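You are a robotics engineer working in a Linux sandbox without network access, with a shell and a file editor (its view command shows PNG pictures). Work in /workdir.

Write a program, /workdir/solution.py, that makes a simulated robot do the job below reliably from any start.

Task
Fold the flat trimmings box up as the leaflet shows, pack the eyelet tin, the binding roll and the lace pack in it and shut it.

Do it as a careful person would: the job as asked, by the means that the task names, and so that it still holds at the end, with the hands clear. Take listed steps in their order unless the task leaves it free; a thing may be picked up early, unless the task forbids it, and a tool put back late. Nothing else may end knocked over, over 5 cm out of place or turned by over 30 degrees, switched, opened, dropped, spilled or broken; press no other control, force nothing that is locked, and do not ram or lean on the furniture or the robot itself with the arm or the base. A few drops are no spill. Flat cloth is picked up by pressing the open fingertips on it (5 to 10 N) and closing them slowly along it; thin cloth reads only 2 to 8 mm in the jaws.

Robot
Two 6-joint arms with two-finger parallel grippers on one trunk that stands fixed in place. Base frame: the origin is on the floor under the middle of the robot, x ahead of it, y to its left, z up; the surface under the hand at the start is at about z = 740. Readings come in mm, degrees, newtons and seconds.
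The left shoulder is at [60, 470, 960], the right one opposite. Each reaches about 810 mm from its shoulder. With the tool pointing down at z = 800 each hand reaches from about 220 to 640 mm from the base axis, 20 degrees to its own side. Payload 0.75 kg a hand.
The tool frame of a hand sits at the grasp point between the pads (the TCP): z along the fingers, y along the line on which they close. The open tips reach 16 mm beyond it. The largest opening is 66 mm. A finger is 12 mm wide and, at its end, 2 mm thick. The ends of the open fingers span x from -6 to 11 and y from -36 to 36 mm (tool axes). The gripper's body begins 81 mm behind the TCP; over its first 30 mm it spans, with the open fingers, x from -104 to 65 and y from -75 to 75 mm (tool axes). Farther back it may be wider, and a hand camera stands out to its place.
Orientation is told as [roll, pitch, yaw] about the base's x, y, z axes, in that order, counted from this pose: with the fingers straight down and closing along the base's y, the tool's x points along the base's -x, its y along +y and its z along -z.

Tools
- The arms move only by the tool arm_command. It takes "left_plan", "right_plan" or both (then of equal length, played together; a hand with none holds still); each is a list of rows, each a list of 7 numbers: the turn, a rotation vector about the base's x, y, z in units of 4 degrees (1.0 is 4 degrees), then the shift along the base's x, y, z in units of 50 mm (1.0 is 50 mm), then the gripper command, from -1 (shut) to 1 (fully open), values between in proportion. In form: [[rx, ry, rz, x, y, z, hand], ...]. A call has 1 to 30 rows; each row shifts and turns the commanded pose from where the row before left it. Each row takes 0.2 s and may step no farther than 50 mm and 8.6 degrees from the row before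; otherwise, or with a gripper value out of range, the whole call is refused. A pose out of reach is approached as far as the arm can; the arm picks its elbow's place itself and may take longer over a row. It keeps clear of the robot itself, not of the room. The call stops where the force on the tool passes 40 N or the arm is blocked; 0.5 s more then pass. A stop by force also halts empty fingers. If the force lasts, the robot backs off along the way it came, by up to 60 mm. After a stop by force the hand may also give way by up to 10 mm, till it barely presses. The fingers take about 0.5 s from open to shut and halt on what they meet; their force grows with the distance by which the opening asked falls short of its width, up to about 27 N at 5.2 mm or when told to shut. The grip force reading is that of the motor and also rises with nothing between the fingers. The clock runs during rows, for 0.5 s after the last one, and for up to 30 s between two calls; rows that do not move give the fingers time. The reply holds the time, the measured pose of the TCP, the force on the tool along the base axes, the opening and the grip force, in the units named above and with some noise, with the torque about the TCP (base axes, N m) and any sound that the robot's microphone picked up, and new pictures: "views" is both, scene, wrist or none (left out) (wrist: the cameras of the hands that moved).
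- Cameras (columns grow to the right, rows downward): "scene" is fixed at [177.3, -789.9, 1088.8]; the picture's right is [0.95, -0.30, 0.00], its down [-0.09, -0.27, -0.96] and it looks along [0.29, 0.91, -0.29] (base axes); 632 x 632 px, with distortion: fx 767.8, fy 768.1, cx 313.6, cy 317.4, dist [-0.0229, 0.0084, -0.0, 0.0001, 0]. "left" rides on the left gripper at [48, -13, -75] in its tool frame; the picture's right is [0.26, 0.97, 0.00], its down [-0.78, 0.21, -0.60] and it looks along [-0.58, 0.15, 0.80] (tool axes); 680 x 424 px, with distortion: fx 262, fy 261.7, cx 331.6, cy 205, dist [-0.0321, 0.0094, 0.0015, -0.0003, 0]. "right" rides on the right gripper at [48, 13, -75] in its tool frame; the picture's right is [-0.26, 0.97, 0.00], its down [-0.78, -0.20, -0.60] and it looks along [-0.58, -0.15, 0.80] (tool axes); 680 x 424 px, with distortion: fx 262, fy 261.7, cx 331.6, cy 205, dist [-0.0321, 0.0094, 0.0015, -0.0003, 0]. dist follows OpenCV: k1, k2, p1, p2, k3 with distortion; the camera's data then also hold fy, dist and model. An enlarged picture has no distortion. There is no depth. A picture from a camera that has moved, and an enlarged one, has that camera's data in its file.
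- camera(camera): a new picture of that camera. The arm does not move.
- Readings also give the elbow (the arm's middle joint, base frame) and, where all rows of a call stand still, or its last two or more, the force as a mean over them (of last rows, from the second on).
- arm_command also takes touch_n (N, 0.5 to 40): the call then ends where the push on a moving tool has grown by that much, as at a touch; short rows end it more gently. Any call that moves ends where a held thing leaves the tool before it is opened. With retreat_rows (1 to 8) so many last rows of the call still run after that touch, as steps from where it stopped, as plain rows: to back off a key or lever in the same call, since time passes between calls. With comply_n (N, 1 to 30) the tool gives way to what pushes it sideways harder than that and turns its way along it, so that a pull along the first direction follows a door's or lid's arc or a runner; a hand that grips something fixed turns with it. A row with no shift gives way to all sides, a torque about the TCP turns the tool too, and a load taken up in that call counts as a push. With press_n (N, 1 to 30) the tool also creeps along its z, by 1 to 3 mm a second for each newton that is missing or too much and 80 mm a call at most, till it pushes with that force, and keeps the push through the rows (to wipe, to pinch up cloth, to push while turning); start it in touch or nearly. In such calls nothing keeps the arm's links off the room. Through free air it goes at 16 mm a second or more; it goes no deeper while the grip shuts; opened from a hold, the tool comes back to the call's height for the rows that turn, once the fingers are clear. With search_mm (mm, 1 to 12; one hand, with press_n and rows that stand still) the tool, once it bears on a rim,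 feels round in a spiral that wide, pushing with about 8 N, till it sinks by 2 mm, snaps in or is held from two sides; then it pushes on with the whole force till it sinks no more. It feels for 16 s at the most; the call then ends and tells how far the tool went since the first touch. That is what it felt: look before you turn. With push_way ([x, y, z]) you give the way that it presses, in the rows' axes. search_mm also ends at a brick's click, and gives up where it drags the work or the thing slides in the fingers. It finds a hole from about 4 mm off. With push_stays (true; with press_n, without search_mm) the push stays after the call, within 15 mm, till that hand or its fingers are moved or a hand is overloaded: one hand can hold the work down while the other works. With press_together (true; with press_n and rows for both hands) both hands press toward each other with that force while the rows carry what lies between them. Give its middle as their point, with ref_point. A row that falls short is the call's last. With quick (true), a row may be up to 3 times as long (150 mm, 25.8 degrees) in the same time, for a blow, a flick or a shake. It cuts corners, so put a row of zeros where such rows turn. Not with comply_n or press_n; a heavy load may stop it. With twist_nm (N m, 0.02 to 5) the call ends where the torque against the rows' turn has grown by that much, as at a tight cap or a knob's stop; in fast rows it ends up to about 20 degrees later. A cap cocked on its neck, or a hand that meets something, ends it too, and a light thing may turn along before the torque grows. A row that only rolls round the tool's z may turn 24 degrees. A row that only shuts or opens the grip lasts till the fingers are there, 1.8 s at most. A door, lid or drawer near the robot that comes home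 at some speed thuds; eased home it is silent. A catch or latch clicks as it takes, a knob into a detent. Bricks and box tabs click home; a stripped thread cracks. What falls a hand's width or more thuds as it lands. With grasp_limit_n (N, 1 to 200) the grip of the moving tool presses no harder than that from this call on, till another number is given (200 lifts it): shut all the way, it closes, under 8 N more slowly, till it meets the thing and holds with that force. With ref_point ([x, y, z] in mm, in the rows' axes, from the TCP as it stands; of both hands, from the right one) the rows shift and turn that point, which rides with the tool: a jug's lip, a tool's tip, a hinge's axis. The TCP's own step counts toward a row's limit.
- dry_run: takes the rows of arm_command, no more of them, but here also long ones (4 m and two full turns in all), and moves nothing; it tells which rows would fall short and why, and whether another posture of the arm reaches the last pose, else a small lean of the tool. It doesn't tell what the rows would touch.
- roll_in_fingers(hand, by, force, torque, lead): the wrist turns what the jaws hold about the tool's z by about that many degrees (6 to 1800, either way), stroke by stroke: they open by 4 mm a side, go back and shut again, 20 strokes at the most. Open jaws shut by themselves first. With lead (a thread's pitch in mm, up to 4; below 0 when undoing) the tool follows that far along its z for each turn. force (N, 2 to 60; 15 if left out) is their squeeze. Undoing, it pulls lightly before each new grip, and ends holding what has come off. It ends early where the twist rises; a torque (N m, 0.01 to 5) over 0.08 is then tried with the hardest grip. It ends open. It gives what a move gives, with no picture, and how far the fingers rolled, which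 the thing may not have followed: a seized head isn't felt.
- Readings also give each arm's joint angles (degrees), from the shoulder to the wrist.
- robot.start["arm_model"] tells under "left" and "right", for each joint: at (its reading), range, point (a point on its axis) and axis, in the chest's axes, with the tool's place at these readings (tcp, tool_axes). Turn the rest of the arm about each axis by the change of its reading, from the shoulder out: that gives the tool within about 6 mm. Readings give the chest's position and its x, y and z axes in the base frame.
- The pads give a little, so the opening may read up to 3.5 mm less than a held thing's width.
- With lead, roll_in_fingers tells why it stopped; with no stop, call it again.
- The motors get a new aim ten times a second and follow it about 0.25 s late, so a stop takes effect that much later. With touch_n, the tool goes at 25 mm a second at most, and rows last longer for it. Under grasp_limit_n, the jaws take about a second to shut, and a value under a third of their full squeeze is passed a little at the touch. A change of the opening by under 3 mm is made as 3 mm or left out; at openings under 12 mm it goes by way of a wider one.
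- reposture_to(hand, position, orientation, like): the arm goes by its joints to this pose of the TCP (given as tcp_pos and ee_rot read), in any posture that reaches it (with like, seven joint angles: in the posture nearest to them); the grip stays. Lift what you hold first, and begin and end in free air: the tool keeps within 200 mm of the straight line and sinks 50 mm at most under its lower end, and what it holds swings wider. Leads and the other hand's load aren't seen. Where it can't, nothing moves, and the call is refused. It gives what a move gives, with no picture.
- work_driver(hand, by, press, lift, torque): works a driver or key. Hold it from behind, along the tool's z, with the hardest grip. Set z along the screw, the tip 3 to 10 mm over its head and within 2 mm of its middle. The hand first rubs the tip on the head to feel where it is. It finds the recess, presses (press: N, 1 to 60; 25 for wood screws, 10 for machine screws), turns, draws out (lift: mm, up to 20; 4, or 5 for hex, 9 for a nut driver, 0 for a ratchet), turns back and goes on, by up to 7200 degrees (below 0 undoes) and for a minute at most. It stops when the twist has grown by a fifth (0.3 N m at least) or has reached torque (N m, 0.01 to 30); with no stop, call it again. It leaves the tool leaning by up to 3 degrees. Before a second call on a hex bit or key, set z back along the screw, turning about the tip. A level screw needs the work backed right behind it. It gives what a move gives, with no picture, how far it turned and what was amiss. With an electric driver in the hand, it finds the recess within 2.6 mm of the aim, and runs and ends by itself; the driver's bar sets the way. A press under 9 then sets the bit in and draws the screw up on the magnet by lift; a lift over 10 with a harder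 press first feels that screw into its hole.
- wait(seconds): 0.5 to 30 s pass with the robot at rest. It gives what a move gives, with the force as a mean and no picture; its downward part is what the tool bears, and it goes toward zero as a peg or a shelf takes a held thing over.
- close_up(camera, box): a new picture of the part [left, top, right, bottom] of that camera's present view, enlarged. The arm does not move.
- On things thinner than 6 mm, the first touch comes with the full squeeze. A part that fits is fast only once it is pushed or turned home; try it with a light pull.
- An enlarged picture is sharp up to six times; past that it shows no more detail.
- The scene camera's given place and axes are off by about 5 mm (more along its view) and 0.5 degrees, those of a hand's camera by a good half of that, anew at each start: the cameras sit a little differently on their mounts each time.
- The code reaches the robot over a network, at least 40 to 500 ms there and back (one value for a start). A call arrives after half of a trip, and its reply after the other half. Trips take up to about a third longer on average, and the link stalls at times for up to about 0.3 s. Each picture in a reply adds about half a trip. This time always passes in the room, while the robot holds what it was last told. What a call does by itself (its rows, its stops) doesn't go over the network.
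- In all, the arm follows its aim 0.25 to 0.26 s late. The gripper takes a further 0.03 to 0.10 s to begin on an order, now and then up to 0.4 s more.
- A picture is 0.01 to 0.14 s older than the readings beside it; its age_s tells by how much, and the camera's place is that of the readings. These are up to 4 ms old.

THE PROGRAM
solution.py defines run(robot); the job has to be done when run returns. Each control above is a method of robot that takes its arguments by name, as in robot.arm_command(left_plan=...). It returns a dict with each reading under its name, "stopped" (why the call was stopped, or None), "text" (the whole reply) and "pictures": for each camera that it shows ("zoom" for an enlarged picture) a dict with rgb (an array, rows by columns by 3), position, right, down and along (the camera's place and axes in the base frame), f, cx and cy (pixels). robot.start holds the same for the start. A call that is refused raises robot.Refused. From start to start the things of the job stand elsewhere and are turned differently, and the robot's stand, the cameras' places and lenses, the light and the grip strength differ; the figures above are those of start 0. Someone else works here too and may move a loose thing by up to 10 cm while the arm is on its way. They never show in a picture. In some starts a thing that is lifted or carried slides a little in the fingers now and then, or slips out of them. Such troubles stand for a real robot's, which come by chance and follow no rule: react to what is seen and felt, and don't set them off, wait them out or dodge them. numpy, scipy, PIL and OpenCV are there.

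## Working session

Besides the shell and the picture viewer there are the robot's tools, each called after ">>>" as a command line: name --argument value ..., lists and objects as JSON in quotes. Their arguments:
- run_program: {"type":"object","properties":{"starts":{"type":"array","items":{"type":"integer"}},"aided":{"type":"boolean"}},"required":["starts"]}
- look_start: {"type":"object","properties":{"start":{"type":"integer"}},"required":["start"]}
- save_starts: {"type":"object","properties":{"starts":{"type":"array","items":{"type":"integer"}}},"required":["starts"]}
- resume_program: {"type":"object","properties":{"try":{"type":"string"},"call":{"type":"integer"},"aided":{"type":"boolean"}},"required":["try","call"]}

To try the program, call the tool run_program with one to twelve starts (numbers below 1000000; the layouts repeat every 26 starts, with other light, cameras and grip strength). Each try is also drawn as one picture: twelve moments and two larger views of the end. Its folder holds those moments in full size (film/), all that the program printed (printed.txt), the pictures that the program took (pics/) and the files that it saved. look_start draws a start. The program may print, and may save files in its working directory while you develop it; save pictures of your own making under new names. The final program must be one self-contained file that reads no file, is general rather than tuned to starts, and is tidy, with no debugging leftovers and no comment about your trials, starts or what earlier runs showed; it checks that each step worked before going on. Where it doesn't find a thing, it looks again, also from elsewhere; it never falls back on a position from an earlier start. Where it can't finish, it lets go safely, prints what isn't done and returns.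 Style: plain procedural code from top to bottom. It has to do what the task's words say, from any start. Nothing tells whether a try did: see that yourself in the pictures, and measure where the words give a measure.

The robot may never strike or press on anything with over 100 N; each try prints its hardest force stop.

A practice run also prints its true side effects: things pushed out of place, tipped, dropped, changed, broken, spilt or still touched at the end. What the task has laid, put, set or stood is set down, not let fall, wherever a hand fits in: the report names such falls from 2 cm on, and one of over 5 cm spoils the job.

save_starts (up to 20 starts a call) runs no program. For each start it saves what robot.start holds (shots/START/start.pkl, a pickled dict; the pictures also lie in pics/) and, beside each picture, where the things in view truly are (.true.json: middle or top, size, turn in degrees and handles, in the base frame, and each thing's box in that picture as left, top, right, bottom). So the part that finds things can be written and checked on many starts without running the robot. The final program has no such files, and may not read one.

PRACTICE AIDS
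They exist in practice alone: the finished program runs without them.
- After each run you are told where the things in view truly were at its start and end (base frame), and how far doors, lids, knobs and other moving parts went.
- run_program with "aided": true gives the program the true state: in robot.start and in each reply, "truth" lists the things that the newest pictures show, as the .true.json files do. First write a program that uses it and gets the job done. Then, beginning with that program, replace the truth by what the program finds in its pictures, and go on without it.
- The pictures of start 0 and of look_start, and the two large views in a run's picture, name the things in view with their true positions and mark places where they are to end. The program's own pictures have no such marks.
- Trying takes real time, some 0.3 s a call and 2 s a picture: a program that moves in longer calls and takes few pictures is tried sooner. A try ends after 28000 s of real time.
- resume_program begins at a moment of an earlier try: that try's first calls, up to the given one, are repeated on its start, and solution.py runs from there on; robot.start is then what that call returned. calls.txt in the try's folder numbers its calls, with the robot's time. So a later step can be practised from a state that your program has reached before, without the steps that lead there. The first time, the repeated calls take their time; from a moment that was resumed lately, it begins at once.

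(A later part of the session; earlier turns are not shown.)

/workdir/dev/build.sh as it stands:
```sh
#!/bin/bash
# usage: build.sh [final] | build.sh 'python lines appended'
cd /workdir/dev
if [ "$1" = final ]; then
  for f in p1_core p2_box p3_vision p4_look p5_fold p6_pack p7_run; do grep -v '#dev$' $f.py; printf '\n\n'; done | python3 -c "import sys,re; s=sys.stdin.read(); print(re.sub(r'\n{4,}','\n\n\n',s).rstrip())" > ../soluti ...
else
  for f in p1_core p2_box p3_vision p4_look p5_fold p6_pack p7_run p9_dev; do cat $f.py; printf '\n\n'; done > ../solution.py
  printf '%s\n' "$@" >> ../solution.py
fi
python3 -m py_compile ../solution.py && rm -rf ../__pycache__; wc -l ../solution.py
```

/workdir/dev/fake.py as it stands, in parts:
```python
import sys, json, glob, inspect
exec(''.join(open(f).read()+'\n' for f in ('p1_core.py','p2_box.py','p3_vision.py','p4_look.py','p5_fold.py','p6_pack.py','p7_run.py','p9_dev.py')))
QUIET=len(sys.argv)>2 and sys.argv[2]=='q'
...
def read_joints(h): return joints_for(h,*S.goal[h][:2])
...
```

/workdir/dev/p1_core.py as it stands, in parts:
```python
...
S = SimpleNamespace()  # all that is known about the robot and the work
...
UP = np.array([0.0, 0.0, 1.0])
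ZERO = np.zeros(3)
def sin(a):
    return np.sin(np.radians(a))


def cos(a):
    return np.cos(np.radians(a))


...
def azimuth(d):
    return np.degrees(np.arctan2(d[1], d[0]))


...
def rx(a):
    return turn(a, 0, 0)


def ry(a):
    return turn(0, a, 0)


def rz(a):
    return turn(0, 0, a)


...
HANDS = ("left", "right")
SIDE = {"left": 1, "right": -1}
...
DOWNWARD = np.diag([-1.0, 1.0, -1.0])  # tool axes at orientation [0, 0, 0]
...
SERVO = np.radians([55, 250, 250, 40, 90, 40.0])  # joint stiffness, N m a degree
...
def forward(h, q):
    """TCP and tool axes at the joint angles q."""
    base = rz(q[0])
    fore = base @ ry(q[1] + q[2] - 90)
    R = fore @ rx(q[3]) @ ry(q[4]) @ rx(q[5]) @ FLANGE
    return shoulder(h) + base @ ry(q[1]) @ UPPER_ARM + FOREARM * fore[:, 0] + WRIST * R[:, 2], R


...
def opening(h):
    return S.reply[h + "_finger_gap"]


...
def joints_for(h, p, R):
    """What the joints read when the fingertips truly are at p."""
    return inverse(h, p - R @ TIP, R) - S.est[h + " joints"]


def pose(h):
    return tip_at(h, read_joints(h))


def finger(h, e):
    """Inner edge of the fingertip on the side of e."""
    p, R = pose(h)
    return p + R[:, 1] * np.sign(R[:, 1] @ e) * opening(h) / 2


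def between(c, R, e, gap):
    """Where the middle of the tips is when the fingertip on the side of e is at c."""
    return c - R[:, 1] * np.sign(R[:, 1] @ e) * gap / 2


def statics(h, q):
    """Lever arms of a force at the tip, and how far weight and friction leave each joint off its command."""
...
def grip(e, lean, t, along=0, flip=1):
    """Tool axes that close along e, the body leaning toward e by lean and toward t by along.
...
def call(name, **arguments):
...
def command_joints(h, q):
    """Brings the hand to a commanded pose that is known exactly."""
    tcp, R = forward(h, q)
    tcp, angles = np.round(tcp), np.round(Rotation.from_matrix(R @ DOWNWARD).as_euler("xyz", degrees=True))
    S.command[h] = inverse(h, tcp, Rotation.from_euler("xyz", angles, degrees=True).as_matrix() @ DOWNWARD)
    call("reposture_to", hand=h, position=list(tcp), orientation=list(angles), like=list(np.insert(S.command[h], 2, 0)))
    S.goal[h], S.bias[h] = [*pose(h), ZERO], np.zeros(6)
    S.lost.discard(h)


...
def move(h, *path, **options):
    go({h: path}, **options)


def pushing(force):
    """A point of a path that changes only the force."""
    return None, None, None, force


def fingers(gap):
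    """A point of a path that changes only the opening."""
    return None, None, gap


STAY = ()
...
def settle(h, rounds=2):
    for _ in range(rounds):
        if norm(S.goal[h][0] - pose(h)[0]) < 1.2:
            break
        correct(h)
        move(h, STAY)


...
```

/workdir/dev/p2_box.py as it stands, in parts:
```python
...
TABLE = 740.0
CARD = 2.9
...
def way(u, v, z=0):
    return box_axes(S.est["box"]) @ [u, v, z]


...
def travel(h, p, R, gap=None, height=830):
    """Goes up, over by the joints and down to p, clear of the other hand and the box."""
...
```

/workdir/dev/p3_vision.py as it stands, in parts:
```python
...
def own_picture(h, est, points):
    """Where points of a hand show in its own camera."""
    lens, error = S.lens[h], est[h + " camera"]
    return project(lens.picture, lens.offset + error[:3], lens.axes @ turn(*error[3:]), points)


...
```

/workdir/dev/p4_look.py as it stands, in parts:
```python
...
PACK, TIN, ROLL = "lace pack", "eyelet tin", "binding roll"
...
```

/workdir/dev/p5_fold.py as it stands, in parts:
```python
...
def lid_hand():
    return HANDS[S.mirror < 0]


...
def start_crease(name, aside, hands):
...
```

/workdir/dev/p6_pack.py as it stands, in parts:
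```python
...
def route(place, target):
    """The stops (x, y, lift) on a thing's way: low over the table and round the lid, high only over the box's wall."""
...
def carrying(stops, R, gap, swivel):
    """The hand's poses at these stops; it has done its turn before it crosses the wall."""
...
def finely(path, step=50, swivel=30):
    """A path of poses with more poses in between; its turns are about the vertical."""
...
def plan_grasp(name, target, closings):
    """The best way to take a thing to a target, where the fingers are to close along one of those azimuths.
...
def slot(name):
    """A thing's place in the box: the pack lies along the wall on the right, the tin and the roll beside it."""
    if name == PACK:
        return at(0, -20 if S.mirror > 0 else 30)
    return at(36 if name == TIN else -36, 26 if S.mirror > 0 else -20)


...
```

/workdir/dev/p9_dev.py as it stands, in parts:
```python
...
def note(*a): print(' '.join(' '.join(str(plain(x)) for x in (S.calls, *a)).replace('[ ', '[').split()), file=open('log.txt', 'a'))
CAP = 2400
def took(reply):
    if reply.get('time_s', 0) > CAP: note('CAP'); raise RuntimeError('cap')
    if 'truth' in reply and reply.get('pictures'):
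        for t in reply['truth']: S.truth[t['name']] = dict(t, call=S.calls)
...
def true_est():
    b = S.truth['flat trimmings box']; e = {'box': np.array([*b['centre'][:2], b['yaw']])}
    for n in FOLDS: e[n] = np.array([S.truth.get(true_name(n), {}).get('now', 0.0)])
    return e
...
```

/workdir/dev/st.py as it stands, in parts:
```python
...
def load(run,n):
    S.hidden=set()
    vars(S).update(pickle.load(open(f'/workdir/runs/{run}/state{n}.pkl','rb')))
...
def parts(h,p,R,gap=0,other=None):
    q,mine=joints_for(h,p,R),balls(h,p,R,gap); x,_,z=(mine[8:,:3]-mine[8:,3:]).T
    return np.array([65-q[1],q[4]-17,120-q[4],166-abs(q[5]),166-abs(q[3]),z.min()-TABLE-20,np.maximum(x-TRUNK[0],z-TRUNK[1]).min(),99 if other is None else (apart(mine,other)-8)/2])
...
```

View /tmp/m.png

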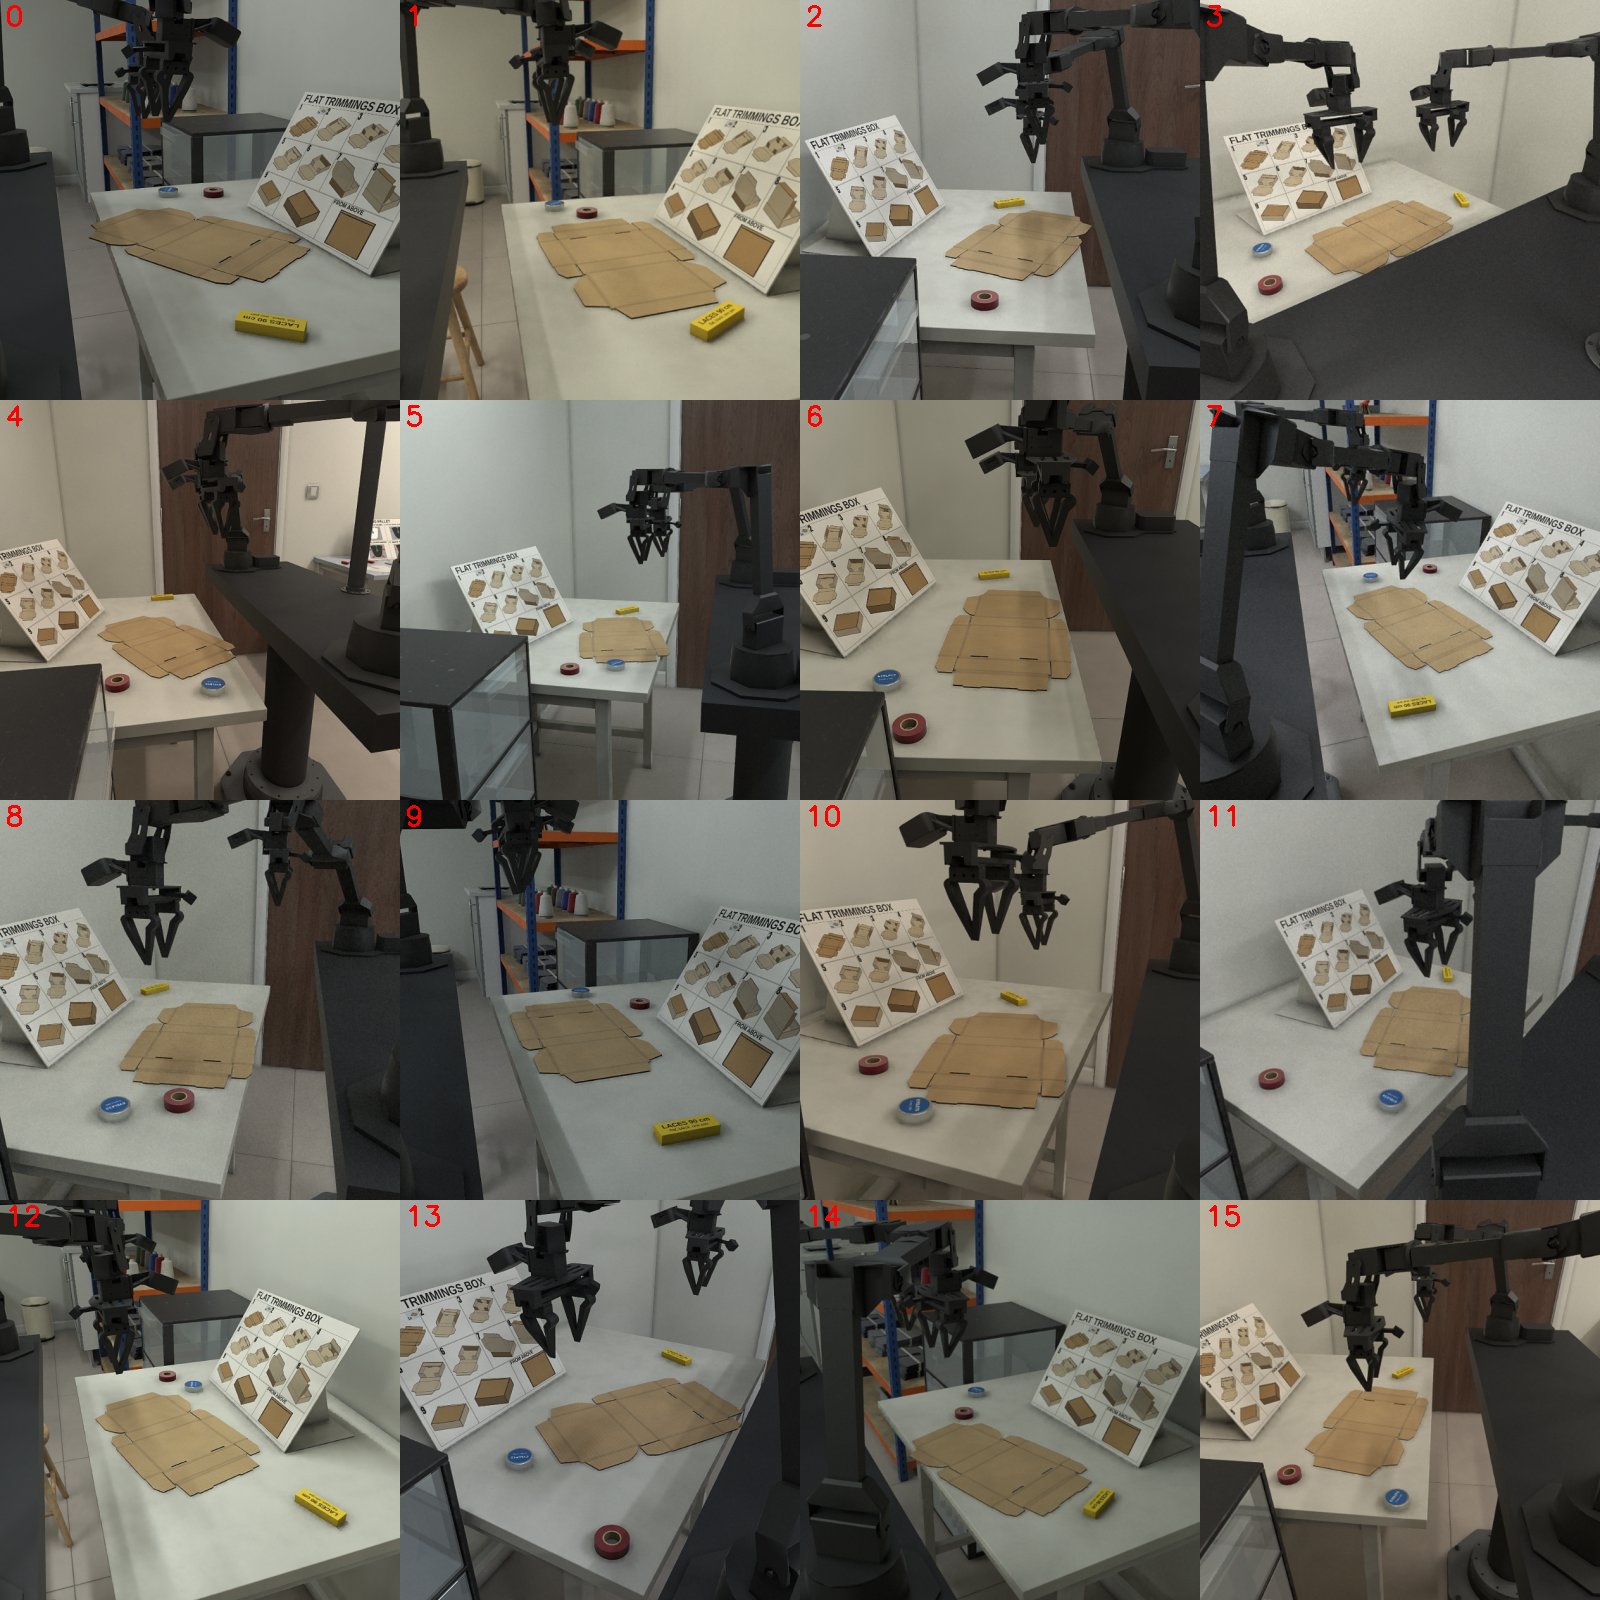

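```bash
cd /workdir/dev; cat > /tmp/a.py <<'E'
exec(open('st.py').read())
for n in (724,734,747,757):
    load('089_start2',n); print(n,S.reply['left_joint angles'],read_joints('left'),S.reply['left_wrist_force'])
load('089_start2',724)
cl=azimuth(way(1,0)); sc,h,R,gap,sw=plan_grasp(TIN,slot(TIN),[cl,cl+180])
for p,X in finely(carrying(route(S.things[TIN],slot(TIN)),R,gap,sw)): print(p,joints_for(h,p,X),parts(h,p,X))
p,X=carrying(route(S.things[TIN],slot(TIN)),R,gap,sw)[0]
def fric(h,q):
    base=rz(q[0]); lev,sag,play=statics(h,q); tcp,R=forward(h,q)
    fore=base@ry(q[1]+q[2]-90); axes=np.array([UP, base[:, 1], base[:, 1], fore[:, 0], (fore @ rx(q[3]))[:, 1], R[:, 2]])
    J=np.c_[lev,axes]; M=np.linalg.inv(J)[:3]
    import itertools
    return max(norm(M@(np.array(s)*play*SERVO)) for s in itertools.product((1,-1),repeat=6))
for d in (75,22,0): q=joints_for(h,p-d*X[:,2],X); print(q,fric(h,q))
for x in (400,450,500,550,580,600,620,640):
  for lean in (0,10,20,30,40):
    q=joints_for(h,np.array([x,470,745.]),ry(-lean)@DOWNWARD); print(x-60,lean,q[[1,2,4]],round(fric(h,q)),end=' | ')
  print()
E
python3 /tmp/a.py
```

```text
724 [27.1, 1.8, 0.0, 101.2, 36.2, 67.3, 25.2] [-27.1   1.7 101.3 -36.2  67.2 -25.2] [1.5, -1.1, -0.1]
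734 [27.4, 2.4, 0.0, 100.8, -144.4, -67.2, -154.3] [-27.4   2.4 100.9 -35.6  67.2 -25.8] [10.9, -4.4, 1.6]
747 [27.5, 2.6, 0.0, 100.7, 35.8, 67.0, 25.7] [-27.5   2.6 100.7 -35.8  67.  -25.7] [10.7, -4.4, 1.8]
757 [27.5, 2.3, 0.0, 100.9, -144.5, -67.1, -154.3] [-27.6   2.2 100.9 -35.5  67.1 -25.7] [10.4, -5.1, 2.0]
choose (20 0 -1 -0.9 -30.9) 1.4
grasp eyelet tin (20 0 -1 -0.9 -30.9) 1.4
[615.6 257.8 745.6] [-15.3  61.8  48.4 -18.8  64.7 -95.6] [  3.2  47.7  55.3  70.4 147.2  46.6 213.6  99. ]
[615.6 257.8 773.6] [-15.3  59.1  48.4 -18.4  67.3 -96.7] [  5.9  50.3  52.7  69.3 147.6  74.6 210.4  99. ]
[590.6 222.7 773.6] [-19.2  57.7  51.2 -18.7  67.3 -92.7] [  7.3  50.3  52.7  73.3 147.3  74.6 200.2  99. ]
[565.5 187.7 773.6] [-23.3  57.1  52.2 -18.8  67.9 -89.2] [  7.9  50.9  52.1  76.8 147.2  74.6 189.8  99. ]
[540.4 152.6 773.6] [-27.4  57.4  51.6 -18.7  69.4 -86.3] [  7.6  52.4  50.6  79.7 147.3  74.6 179.2  99. ]
[515.3 117.5 773.6] [-31.7  58.6  49.2 -18.4  71.6 -83.7] [  6.4  54.6  48.4  82.3 147.6  74.6 174.4  99. ]
[515.3 117.5 799.6] [-31.7  56.4  48.5 -18.1  74.3 -84.8] [  8.6  57.3  45.7  81.2 147.9 100.6 190.   99. ]
[497.3  87.5 799.6] [-35.2  56.6  48.2 -18.2  73.3 -88.2] [  8.4  56.3  46.7  77.8 147.8 100.6 189.4  99. ]
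[479.4  57.5 799.6] [-38.7  57.4  46.5 -18.1  72.9 -91.7] [  7.6  55.9  47.1  74.3 147.9 100.6 186.5  99. ]
[461.4  27.5 799.6] [-42.2  59.   43.4 -17.9  73.1 -95.5] [  6.   56.1  46.9  70.5 148.1 100.6 175.9  99. ]
[461.4  27.5 774. ] [-42.2  61.1  44.2 -18.2  70.4 -94.5] [  3.9  53.4  49.6  71.5 147.8  75.1 165.9  99. ]
[461.4  27.5 748.5] [-42.2  63.6  44.3 -18.5  68.  -93.5] [  1.4  51.   52.   72.5 147.5  49.5 149.3  99. ]
[-12.8  54.1  49.8 -18.1  71.5 -95.6] 41.605308209389634
[-14.6  59.3  49.4 -18.6  66.4 -95.5] 42.27272809663649
[-15.3  61.8  48.4 -18.8  64.7 -95.6] 43.45360977343318
340 0 [ 24.3 121.9  31.8] 15 | 340 10 [ 20.8 130.3  17. ] 15 | 340 20 [ 19.1 138.1   0.9] 26 | 340 30 [ 20.  144.9  13.1] 15 | 340 40 [ 24.2 150.4  32.8] 16 | 
390 0 [ 30.2 110.   37.9] 17 | 390 10 [ 26.2 119.   22.9] 16 | 390 20 [ 23.9 127.3   6.9] 16 | 390 30 [ 23.8 134.5   6.4] 16 | 390 40 [ 26.4 140.4  24.9] 15 | 
440 0 [36.6 96.9 44.6] 19 | 440 10 [ 32.1 106.8  29.1] 18 | 440 20 [ 29.2 115.8  13.1] 17 | 440 30 [ 28.3 123.5  -0.1] 241 | 440 40 [ 29.6 129.8  17.6] 16 | 
490 0 [43.9 82.  52.2] 23 | 490 10 [38.7 93.4 36. ] 20 | 490 20 [ 35.1 103.3  19.7] 19 | 490 30 [ 33.4 111.8   2.9] 19 | 490 40 [ 33.8 118.7  10.6] 17 | 
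520 0 [49.1 71.6 57.4] 27 | 520 10 [43.1 84.4 40.6] 23 | 520 20 [39.  95.2 23.9] 20 | 520 30 [ 36.8 104.2   7. ] 19 | 520 40 [ 36.7 111.5   6.3] 18 | 
540 0 [53.  63.6 61.5] 31 | 540 10 [46.3 77.8 43.9] 25 | 540 20 [41.8 89.4 26.9] 21 | 540 30 [39.2 98.9  9.9] 20 | 540 40 [ 38.7 106.6   3.4] 19 | 
560 0 [57.6 54.4 66.1] 38 | 560 10 [49.8 70.6 47.6] 28 | 560 20 [44.8 83.2 30.1] 23 | 560 30 [41.8 93.4 12.9] 21 | 560 40 [ 41.  101.4   0.5] 45 | 
580 0 [63.4 42.7 72. ] 51 | 580 10 [53.8 62.5 51.7] 32 | 580 20 [48.  76.5 33.5] 25 | 580 30 [44.6 87.5 16. ] 22 | 580 40 [43.3 96.  -1.2] 26 | 
```

```bash
cd /workdir/runs; for d in 07[5-9]* 08*; do [ -f $d/log.txt ] && grep -E " (lift|gaps) " $d/log.txt | paste - - | sed -E "s/^[0-9]+ lift//; s/\t[0-9]+ gaps//" | sed "s/^/${d/_start/ } /"; done | cut -c1-130 | awk '{printf "%s\n",$0}' | sed 's/table //; s/level //; s/edge //; s/behind //' | head -120
```

```text
087 15  right 25 1 1.2 1.4 -0.4 8.8 (51.6 51.1 50.6 50.0 49.0 46.3)
087 15  left 20 1 0.1 1.9 -1.1 5.0 (47.9 47.5 41.2 40.7 40.5 40.3)
087 15  right 20 1 1.5 0.9 0.7 7.9 (55.5 54.8 54.1 53.1 44.5 44.5)
088 15  left 0 1 0.5 2.3 -0.2 8.0 (42.8 42.4 41.9 41.2 38.6 32.5)
088 15  left 0 1 -0.0 2.4 -1.8 6.9 (41.7 41.2 40.8 18.8)
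088 15  left 0 1 0.1 2.5 -2.3 6.3 (41.0 40.5 40.0 32.0 31.9 31.9)
088 15  left 30 -1 -0.1 1.1 0.4 6.2 (40.4 40.1 39.7 39.2 38.5 34.8)
089 0  right 25 1 1.2 1.4 1.0 3.1 (46.1 42.5 0.0)
089 0  right 0 1 0.8 2.2 -0.7 4.3 (47.1 46.8 46.3 45.8 42.1 40.1)
089 0  left 10 1 0.2 1.5 -0.6 5.3 (48.2 47.9 47.4 46.9 41.5 40.3)
089 0  right 20 1 1.7 0.8 0.1 5.1 (52.6 52.1 51.5 46.5 44.9 44.4)
089 0  left 0 1 0.4 2.4 -0.7 7.2 (41.9 9.8)
089 0  left 0 1 0.3 2.5 -0.3 5.4 (40.1 34.9 0.0)
089 0  left 0 1 0.3 2.3 -0.9 7.5 (42.4 22.9)
089 0  left 0 1 0.2 2.8 -0.6 7.2 (41.9 41.5 41.0 40.3 32.3 32.2)
089 0  left 0 1 0.4 1.8 -1.3 5.3 (40.1 17.4)
089 0  left 0 1 0.1 2.2 -0.9 6.7 (41.5 11.3)
089 0  left 0 1 0.3 2.3 -0.7 6.0 (40.9 30.7 0.0)
089 0  left 0 1 0.4 2.0 -0.5 5.2 (40.1 17.8)
089 0  left 0 1 0.2 2.3 -1.0 6.0 (40.9 3.2)
089 0  left 0 1 -0.0 2.5 -0.8 6.0 (40.8 35.6 0.0)
089 0  left 0 1 0.3 2.1 -0.6 6.7 (41.5 18.6)
089 1  left 10 1 -0.4 2.3 -0.0 3.9 (46.7 46.4 46.0 45.6 43.3 42.2)
089 1  right 20 1 0.9 2.2 0.0 4.7 (47.5 47.1 28.9)
089 1  right 20 1 1.2 1.4 -0.2 4.7 (46.7 41.0 41.0 40.7 40.7 40.3)
089 10  left 10 -1 -0.1 1.5 -0.8 4.7 (47.5 47.2 46.9 45.5 41.2 41.2)
089 14  right 20 1 1.7 1.6 0.5 4.7 (47.6 47.3 46.9 45.9 43.1 41.3)
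089 14  left 25 1 0.1 1.7 -0.4 5.1 (47.3 18.8)
089 14  left 20 -1 -0.5 1.6 0.1 5.2 (47.6 47.2 18.8)
089 14  left 20 1 0.1 1.9 -0.3 4.5 (44.9 44.7 15.5)
089 14  left 20 1 0.2 1.5 -0.1 4.4 (43.0 42.8 25.8)
089 14  left 20 1 -0.0 2.2 0.8 4.3 (41.6 41.3 41.2 40.7 40.0 40.0)
089 2  left 20 1 0.6 1.5 0.9 4.3 (47.2 46.8 46.4 45.7 42.7 40.2)
089 2  right 20 1 0.6 1.3 0.0 5.2 (48.1 47.8 27.8)
089 2  right 20 1 0.4 1.6 -0.1 4.6 (46.7 42.4 41.0 40.6 40.2 40.0)
089 2  left 20 1 1.2 0.8 -0.8 5.9 (53.5 52.8 52.3 45.8 44.6 44.8)
089 2  right 0 1 0.5 2.7 -0.9 6.1 (41.0 40.6 40.1 39.5 33.7 32.4)
089 2  right 0 1 0.3 2.4 -0.1 5.7 (40.6 40.1 17.0)
089 2  right 0 1 0.2 2.5 -1.0 5.7 (40.6 40.1 39.7 32.6 32.3 32.2)
089 2  right 20 1 0.4 2.4 2.1 4.5 (38.8 38.4 38.0 37.4 34.9 32.5)
089 3  right 30 -1 0.3 1.0 1.3 4.3 (47.3 46.9 46.5 46.1 45.6 42.1)
089 3  left 20 1 0.8 1.4 -1.9 4.7 (47.0 46.1 40.5 40.3 40.2 40.0)
089 8  left 10 1 1.6 2.4 -0.4 3.5 (46.2 45.9 45.6 45.1 41.3 41.3)
```

```bash
cd /workdir/dev; python3 - <<'E'
s=open('p1_core.py').read()
s=s.replace('''    call("reposture_to", hand=h, position=list(tcp), orientation=list(angles), like=list(np.insert(S.command[h], 2, 0)))
''','''    as_read = S.command[h] * [-SIDE[h], 1, 1, -SIDE[h], 1, -SIDE[h]]  # the left arm counts its turning joints the other way
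    call("reposture_to", hand=h, position=list(tcp), orientation=list(angles), like=list(np.insert(as_read, 2, 0)))
''')
open('p1_core.py','w').write(s)
E
cat > x1.py <<'E'
def tips(h, tag):
    xy = own_picture(h, S.est, np.array([(2.5, s * opening(h) / 2, 16) for s in (1, -1)]))
    low, high = xy.min(0) - 28, xy.max(0) + 28
    r = call("close_up", camera=h, box=[int(x) for x in (*low, *high)])
    cv2.imwrite(f"z{S.calls}_{tag}.png", r["pictures"]["zoom"]["rgb"][..., ::-1])
    call("camera", camera="scene")
def lift_edge(h, hinge, e, t, along, flip, width, tilt):
    inset = 8
    gap = min(width + inset + 7, 65)
    def about(c, lean, span, asked=None):
        R = grip(e, lean, t, along, flip)
        return between(c, R, -e, span), R, asked
    def log(tag):
        r = S.reply; R = pose(h)[1]; tips(h, tag)
        f = lambda p: np.array([(p - hinge) @ e, p[2] - TABLE - 6 * abs(R[2, 0])])
        note(tag, 'in', f(finger(h, -e)), 'out', f(finger(h, e)), 'lean', -np.degrees(np.arcsin(R[2, 1] * np.sign(R[:, 1] @ e))), 'gap', r[h + '_finger_gap'], 'gf', r[h + '_gripper_force'],
             'F', np.array(r[h + '_wrist_force']) @ np.array([e, t, UP]).T, 'ang', true_est()[NAME][0], true_est()['box'])
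    c = hinge - inset * e + (CARD + 6 * sin(along)) * UP
    high = c + (gap * sin(7) - CARD) * UP
    travel(h, *about(high + 22 * UP, 7, gap, gap))
    move(h, about(high + 5 * UP, 7, gap), step=5)
    settle(h)
    move(h, about(high, 7, gap), pushing(-10 * UP), STAY, STAY, step=3); log('table')
    table = finger(h, e)[2]
    move(h, about(c, 2.6, gap), about(c, -2, gap), pushing(-22 * UP), STAY, swivel=2.5); log('m2')
    c = finger(h, -e)
    level = -2 + np.degrees((finger(h, e)[2] - table) / gap)
    move(h, about(c, level, gap), STAY, swivel=2.5); log('level')
    move(h, *[about(c + 0.6 * max(0, d - 7) * e, level + 0.04 * d, gap - min(d, 7 + 0.6 * (d - 7)), gap - d) for d in (3.5, 7, 10.5, 14)],
         STAY, STAY); log('closed')
    move(h, fingers(0), STAY, STAY, grasp_limit_n=12); log('shut')
    c, behind = finger(h, -e), np.clip(opening(h) - width, 0, 15)
    for lean in np.linspace(0, -tilt, 10):
        move(h, about(c, lean, behind * cos(lean) + np.sqrt(width**2 - (behind * sin(lean)) ** 2)), swivel=3); log('t%d' % -lean)
        if opening(h) < width - 10:
            break
    c, gap = finger(h, -e), opening(h) + 8
    move(h, about(c, lean, gap, gap), pushing(ZERO), about(c + 15 * UP, lean, gap), grasp_limit_n=200); log('up')
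NAME = 'far side'
def fold_sides():
    start_crease('far side', 25, [lid_hand()])
E
./build.sh "$(cat x1.py)" "RESUME='/workdir/runs/089_start14/state176.pkl'; STAGE=1; LAST=1"
```

```text
1983 ../solution.py
```

>>> resume_program --try "089_start14" --call 176 --aided true

```text
start 14: the program ran to its end; ended at 380 s after 35 calls; force stops 0; side effects: none; picture: runs/090_start14/film.png
truly, at the start (base frame, mm): flat trimmings box middle [480.0, -144.0, 741.0], turned 19.0 degrees; eyelet tin middle [595.0, 287.0, 748.0], turned -75.0 degrees; flat trimmings box inside top [479.0, -143.0, 743.0], turned 19.0 degrees; binding roll middle [502.0, 170.0, 748.0], turned -160.0 degrees; lace pack middle [572.0, -345.0, 748.0], turned -153.0 degrees; flat trimmings box lid flap middle [396.0, 99.0, 741.0], turned to 0.0 degrees (shut 90.0, open 0.0); flat trimmings box left lid wing middle [324.0, -9.0, 741.0], turned to 0.0 degrees (shut 90.0, open 0.0); flat trimmings box lid middle [422.0, 22.0, 741.0], turned to 0.0 degrees (shut 90.0, open 0.0); flat trimmings box left side middle [373.0, -181.0, 741.0], turned to 0.0 degrees (shut 90.0, open 0.0); flat trimmings box left back ear middle [344.0, -96.0, 741.0], turned to 0.0 degrees (shut 90.0, open 0.0); flat trimmings box left front ear middle [403.0, -269.0, 741.0], turned to -0.0 degrees (shut 90.0, open 0.0); flat trimmings box right lid wing middle [519.0, 58.0, 741.0], turned to 0.0 degrees (shut 90.0, open 0.0); flat trimmings box back wall middle [450.0, -59.0, 741.0], turned to -0.0 degrees (shut 90.0, open 0.0); flat trimmings box front wall middle [509.0, -230.0, 741.0], turned to -0.0 degrees (shut 90.0, open 0.0); flat trimmings box wall top middle [517.0, -254.0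, 741.0], turned to -0.0 degrees (shut 90.0, open 0.0); flat trimmings box right back ear middle [557.0, -22.0, 741.0], turned to 0.0 degrees (shut 90.0, open 0.0)
truly, at the end (base frame, mm): flat trimmings box middle [437.0, -38.0, 741.0], turned 25.0 degrees; eyelet tin middle [595.0, 287.0, 748.0], turned -75.0 degrees; flat trimmings box inside top [436.0, -37.0, 743.0], turned 25.0 degrees; binding roll middle [492.0, 275.0, 748.0], turned -161.0 degrees; lace pack middle [572.0, -345.0, 748.0], turned -153.0 degrees; flat trimmings box right side middle [540.0, 9.0, 742.0], turned to 0.2 degrees (shut 90.0, open 0.0); flat trimmings box right back ear middle [502.0, 91.0, 742.0], turned to 1.2 degrees (shut 90.0, open 0.0); flat trimmings box back wall middle [399.0, 44.0, 742.0], turned to 0.1 degrees (shut 90.0, open 0.0); flat trimmings box right front ear middle [578.0, -75.0, 742.0], turned to 0.4 degrees (shut 90.0, open 0.0); flat trimmings box right lid wing middle [456.0, 168.0, 742.0], turned to 0.4 degrees (shut 90.0, open 0.0); flat trimmings box front wall middle [475.0, -121.0, 742.0], turned to 0.5 degrees (shut 90.0, open 0.0); flat trimmings box lid middle [363.0, 122.0, 742.0], turned to -0.2 degrees (shut 90.0, open 0.0); flat trimmings box wall top middle [485.0, -143.0, 742.0], turned to 0.4 degrees (shut 90.0, open 0.0); flat trimmings box left side middle [353.0, -77.0, 763.0], turned to 88.4 degrees (shut 90.0, open 0.0); flat trimmings box inner wall middle [496.0, -165.0, 742.0], turned to 0.0 degrees (shut 90.0, open 0.0); flat trimmings box left back ear middle [309.0, 1.0, 763.0], turned to -19.1 degrees (shut 90.0, open 0.0)
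truly, parts that move: flat trimmings box lid flap turns from 90 (shut) to 0 (open) degrees: 0 at the start, 0 to 0.4 on the way, 0.4 at the end; flat trimmings box left lid wing turns from 90 (shut) to 0 (open) degrees: 0 at the start, 0 to 0.2 on the way, 0.2 at the end; flat trimmings box lid turns from 90 (shut) to 0 (open) degrees: 0 at the start, -0.2 to 1.2 on the way, -0.2 at the end; flat trimmings box left side turns from 90 (shut) to 0 (open) degrees: 0 at the start, 0 to 149.7 on the way, 88.4 at the end; flat trimmings box left back ear turns from 90 (shut) to 0 (open) degrees: 0 at the start, -41.1 to 0 on the way, -19.1 at the end; flat trimmings box left front ear turns from 90 (shut) to 0 (open) degrees: -0 at the start, -41.2 to 0.1 on the way, -19.1 at the end; flat trimmings box right lid wing turns from 90 (shut) to 0 (open) degrees: 0 at the start, 0 to 0.4 on the way, 0.4 at the end; flat trimmings box back wall turns from 90 (shut) to 0 (open) degrees: -0 at the start, -0.2 to 1.4 on the way, 0.1 at the end
The box is folded, packed and shut.
```

```bash
cd /workdir/runs/090_start14; cat log.txt; cat > /tmp/zm.py <<'E'
import cv2,glob,sys,re,numpy as np
fs=sorted(glob.glob(sys.argv[1]+'/z*.png'),key=lambda f:int(re.search(r'/z(\d+)',f)[1])); w=int(sys.argv[2]); c=int(sys.argv[3])
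if len(sys.argv)>4: fs=eval('fs'+sys.argv[4])
ims=[]
for f in fs:
    im=cv2.imread(f); im=cv2.resize(im,(w,int(im.shape[0]*w/im.shape[1])),interpolation=cv2.INTER_AREA); cv2.putText(im,f.split('/')[-1][:-4],(3,16),0,0.55,(0,0,255),2); ims.append(im)
H=max(m.shape[0] for m in ims); W=np.zeros((H*((len(ims)+c-1)//c),w*c,3),np.uint8)
for i,m in enumerate(ims): W[i//c*H:i//c*H+m.shape[0],i%c*w:i%c*w+w]=m
cv2.imwrite('/tmp/m.png',W)
E
python3 /tmp/zm.py . 600 2
```

```text
181 table in [-6.9 6.6] out [50.3 0.3] lean 6.3 gap 57.5 gf 0.0 F [0.7 -2.1 10.8] ang 0.1 [433. -43. 24.]
184 m2 in [-7.4 2.4] out [50.7 3.9] lean -1.5 gap 58.1 gf 0.1 F [5.4 -9. 25. ] ang 0.2 [433. -43. 24.]
187 level in [-7.7 2.5] out [50.3 0.7] lean 1.8 gap 58.0 gf 0.0 F [ 5.2 -11.7 22.8] ang 0.2 [433. -43. 24.]
190 closed in [-4.8 2.6] out [43.5 0.4] lean 2.6 gap 48.4 gf 12.8 F [-0.1 -3. 23.9] ang 0.1 [433. -43. 24.]
193 shut in [-4.9 2.5] out [43.5 0.3] lean 2.6 gap 48.4 gf 11.8 F [1.1 -2. 24.7] ang 0.1 [433. -43. 24.]
196 t0 in [-4.7 2.5] out [42.9 2.1] lean 0.5 gap 47.7 gf 10.4 F [ 7. -16.3 16. ] ang 2.6 [433. -42. 25.]
199 t4 in [-4.8 2.7] out [42.6 5.4] lean -3.3 gap 47.5 gf 10.1 F [ 7.2 -14.4 17. ] ang 7.0 [433. -42. 25.]
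202 t8 in [-5.1 2.9] out [42. 8.7] lean -7.0 gap 47.5 gf 9.3 F [ 6.1 -13. 16.7] ang 11.1 [433. -42. 25.]
205 t12 in [-4.3 2.8] out [41.1 11.7] lean -11.0 gap 46.3 gf 10.7 F [ 6.5 -14.9 17.6] ang 14.8 [433. -42. 25.]
208 t16 in [-1.3 2.9] out [18.3 8.2] lean -15.1 gap 20.3 gf 0.1 F [-0. -5.7 18.3] ang 0.2 [437. -40. 25.]
211 up in [0. 14.4] out [27.1 22.1] lean -15.8 gap 28.1 gf 0.0 F [ 6.7 -16.7 -7.4] ang 0.2 [437. -38. 25.]
```

View /tmp/m.png

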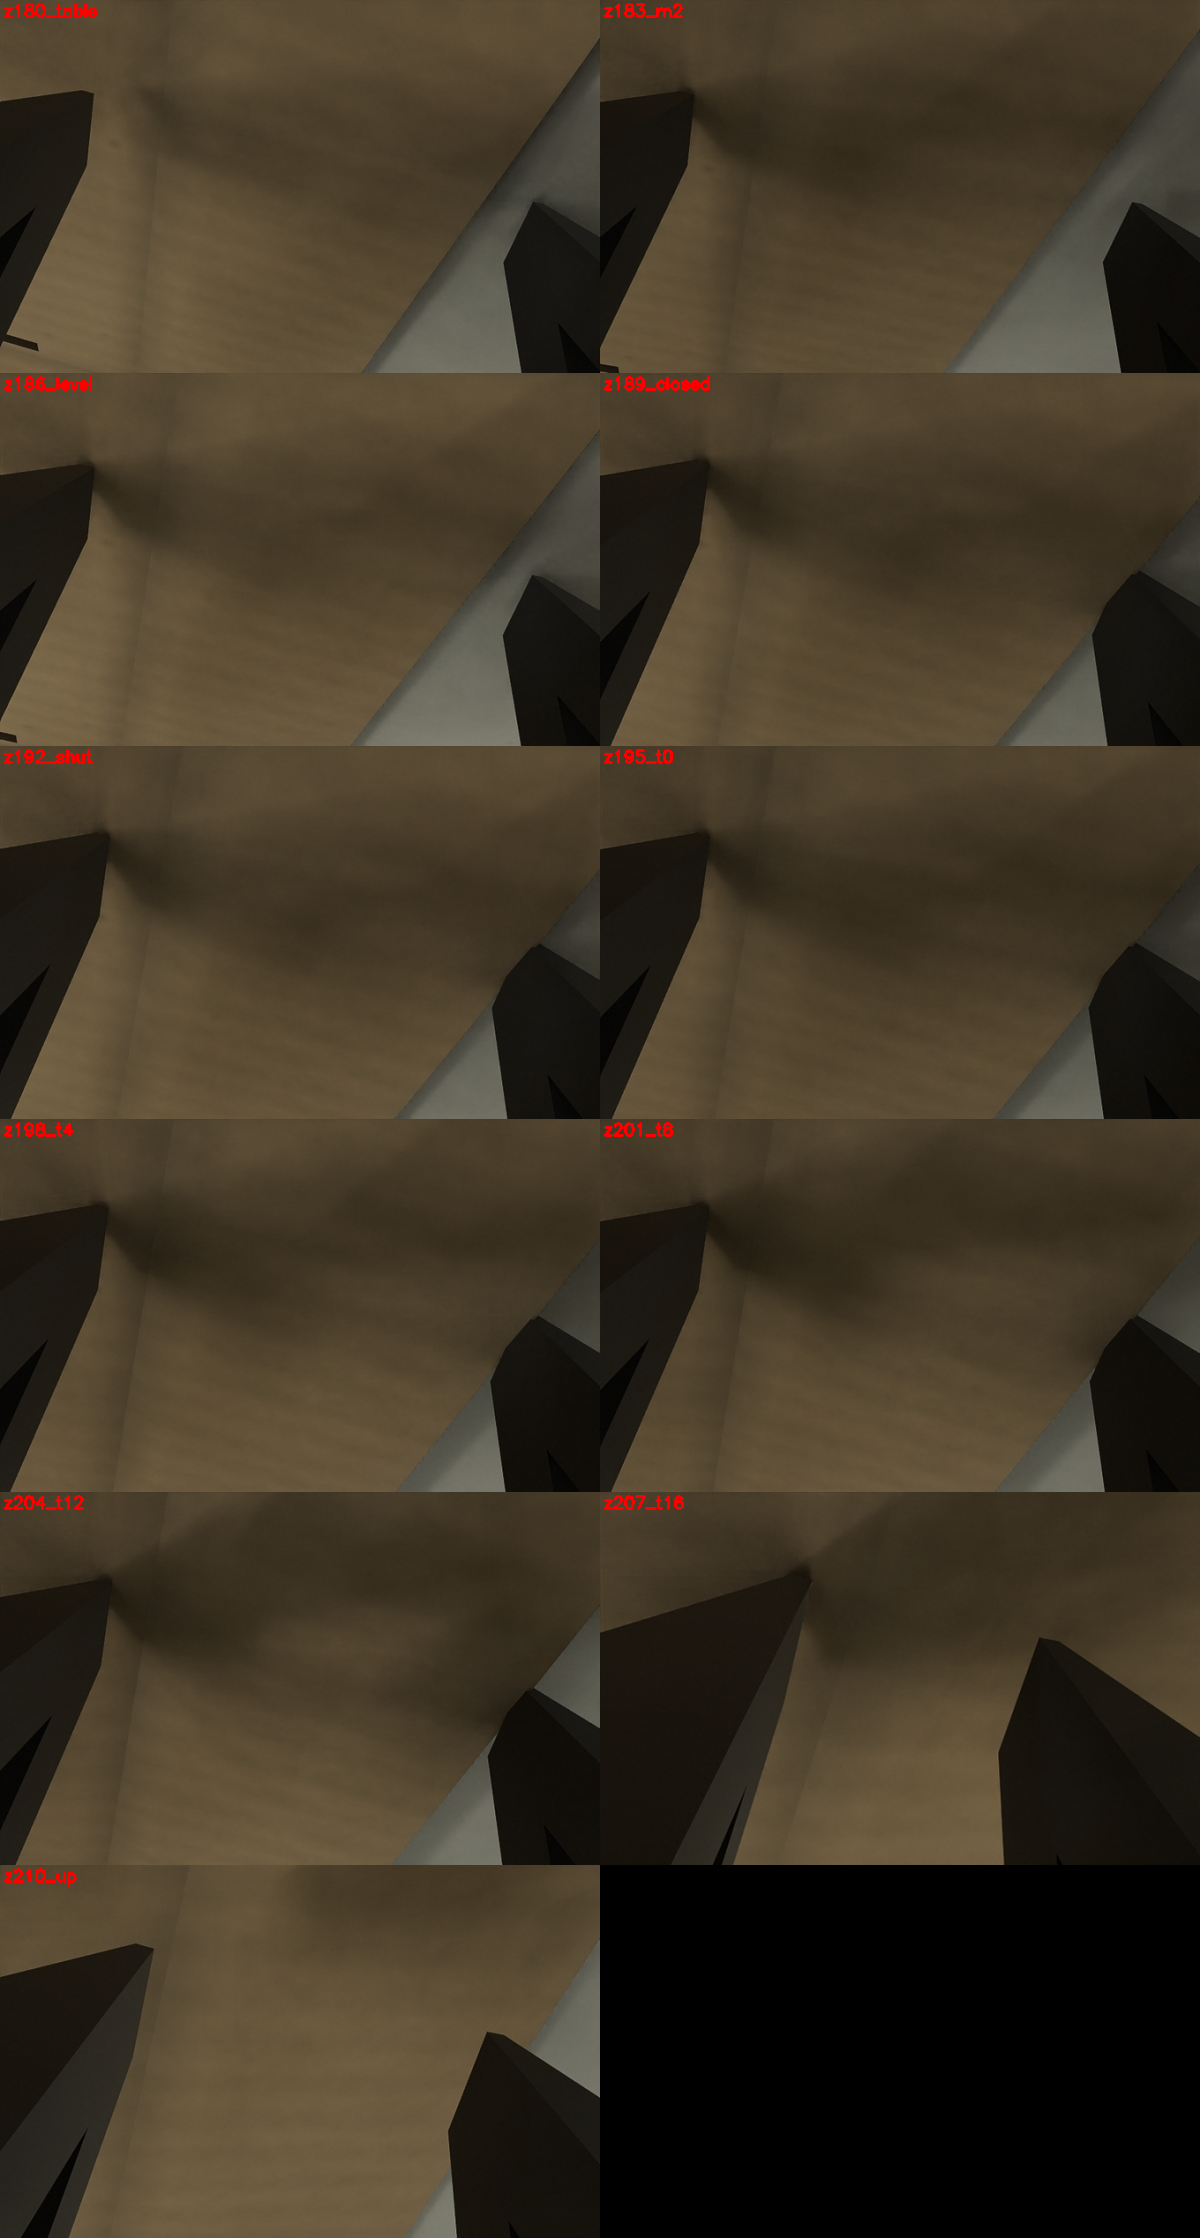

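```bash
cd /workdir/dev; cat > /tmp/a.py <<'E'
exec(open('st.py').read())
import glob,re
np.set_printoptions(precision=2)
for s in (0,1,2,3,8,14):
    out={h:[] for h in HANDS}
    for f in sorted(glob.glob(f'/workdir/runs/089_start{s}/state*.pkl')):
        load(f'089_start{s}',int(re.search(r'state(\d+)',f)[1]))
        for h in HANDS:
            q=read_joints(h); l,sag,play=statics(h,q); out[h].append((S.command[h]+sag-q))
    for h in HANDS:
        o=np.array(out[h]); o=o[abs(o).max(1)<3]; print(s,h,len(o),'max',np.percentile(o,92,axis=0),'min',np.percentile(o,8,axis=0),'play',play)
E
python3 /tmp/a.py
```

```text
0 left 28 max [0.22 0.   1.18 0.07 0.05 0.56] min [-0.37 -1.17  0.24 -0.28 -0.68 -0.33] play [0.1  0.62 0.43 0.17 0.2  0.15]
0 right 28 max [0.08 0.23 0.34 0.36 0.71 0.21] min [-0.51 -0.7  -0.26 -0.03 -0.08 -0.33] play [0.1  0.62 0.43 0.17 0.2  0.15]
1 left 20 max [ 0.11 -0.04  0.46  0.21  0.36  0.41] min [-0.36 -0.96 -0.18 -0.25 -0.1  -0.66] play [0.1  0.7  0.43 0.17 0.2  0.15]
1 right 20 max [-0.11 -0.5   0.89  0.47  0.27  0.06] min [-0.49 -1.02  0.22 -0.01 -0.42 -0.63] play [0.1  0.7  0.43 0.17 0.2  0.15]
2 left 36 max [ 0.33 -0.08  0.59  0.2   0.7   0.47] min [-0.03 -0.84 -0.18 -0.44 -0.14 -0.13] play [0.1  0.59 0.43 0.17 0.2  0.15]
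2 right 36 max [-0.    0.01  1.03  0.31  0.09  0.07] min [-0.26 -1.02 -0.01 -0.03 -0.36 -0.51] play [0.1  0.59 0.43 0.17 0.2  0.15]
3 left 15 max [ 0.35 -0.29  0.52  0.1   0.4   0.5 ] min [-0.09 -0.87  0.05 -0.33 -0.48 -0.59] play [0.1  0.63 0.43 0.17 0.2  0.15]
3 right 15 max [ 0.21 -0.65  0.63  0.17  0.55  0.49] min [-0.12 -1.09  0.11 -0.12 -0.23 -0.29] play [0.1  0.63 0.43 0.17 0.2  0.15]
8 left 12 max [ 0.18 -0.25  0.64  0.1  -0.03  0.16] min [-0.04 -0.91  0.31 -0.15 -0.46 -0.16] play [0.1  0.59 0.43 0.17 0.2  0.15]
8 right 12 max [0.47 0.75 0.59 0.22 0.16 0.32] min [-0.07 -0.92 -0.06 -0.17 -0.47 -0.32] play [0.1  0.59 0.43 0.17 0.2  0.15]
14 left 19 max [-0.04 -0.08  0.5   0.1   0.27  0.36] min [-0.27 -0.97 -0.11 -0.26 -0.27 -0.5 ] play [0.1  0.68 0.43 0.17 0.2  0.15]
14 right 19 max [ 0.07 -0.07  0.81  0.42  0.31 -0.21] min [-0.24 -0.94  0.34  0.03 -0.23 -0.58] play [0.1  0.68 0.43 0.17 0.2  0.15]
```

```bash
cd /workdir/dev; cat > x1.py <<'E'
def lift_edge(h, hinge, e, t, along, flip, width, tilt):
    inset = INSET
    gap = min(width + inset + 7, 65)
    def about(c, lean, span, asked=None):
        R = grip(e, lean, t, along, flip)
        return between(c, R, -e, span), R, asked
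    def log(tag):
        r = S.reply; R = pose(h)[1]; call("camera", camera="scene")
        f = lambda p: np.array([(p - hinge) @ e, (p - hinge) @ t, p[2] - TABLE - 6 * abs(R[2, 0])])
        note(tag, 'in', f(finger(h, -e)), 'out', f(finger(h, e)), 'gap', r[h + '_finger_gap'], 'gf', r[h + '_gripper_force'],
             'F', np.round(np.array(r[h + '_wrist_force']) @ np.array([e, t, UP]).T), 'ang', true_est()[NAME][0], true_est()['box'])
    c = hinge - inset * e + (CARD + 6 * sin(along)) * UP
    high = c + (gap * sin(7) - CARD) * UP
    travel(h, *about(high + 22 * UP, 7, gap, gap))
    move(h, about(high + 5 * UP, 7, gap), step=5)
    settle(h)
    move(h, about(high, 7, gap), pushing(-10 * UP), STAY, STAY, step=3)
    table = finger(h, e)[2]
    move(h, about(c, 2.6, gap), about(c, -2, gap), pushing(-P * UP), STAY, swivel=2.5)
    c = finger(h, -e)
    level = -2 + np.degrees((finger(h, e)[2] - table) / gap)
    move(h, about(c, level, gap), STAY, swivel=2.5); log('level')
    move(h, *[about(c + 0.6 * max(0, d - 7) * e, level + 0.04 * d, gap - min(d, 7 + 0.6 * (d - 7)), gap - d) for d in (3.5, 7, 10.5)],
         STAY, STAY); log('closed')
    move(h, pushing(-P * UP - A * e), fingers(0), STAY, STAY, grasp_limit_n=G); log('shut')
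    c, behind = finger(h, -e), np.clip(opening(h) - width, 0, 15)
    for lean in np.linspace(0, -tilt, 10)[1:]:
        move(h, about(c, lean, behind * cos(lean) + np.sqrt(width**2 - (behind * sin(lean)) ** 2)), swivel=3); log('t%d' % -lean)
        if opening(h) < width - 10:
            break
    c, gap = finger(h, -e), opening(h) + 8
    move(h, about(c, lean, gap, gap), pushing(ZERO), about(c + 15 * UP, lean, gap), grasp_limit_n=200); log('up')
NAME = 'far side'
def fold_sides():
    start_crease('far side', 25, [lid_hand()])
    h = lid_hand(); move(h, (pose(h)[0] + 40 * UP, None, 30)); move(h, fingers(0), STAY, STAY, STAY, STAY); note(S.reply[h + '_gripper_force'])
E
./build.sh "$(cat x1.py)" "RESUME='/workdir/runs/089_start14/state176.pkl'; STAGE=1; LAST=1; G=18; A=5; P=22; INSET=13"
```

```text
1978 ../solution.py
```

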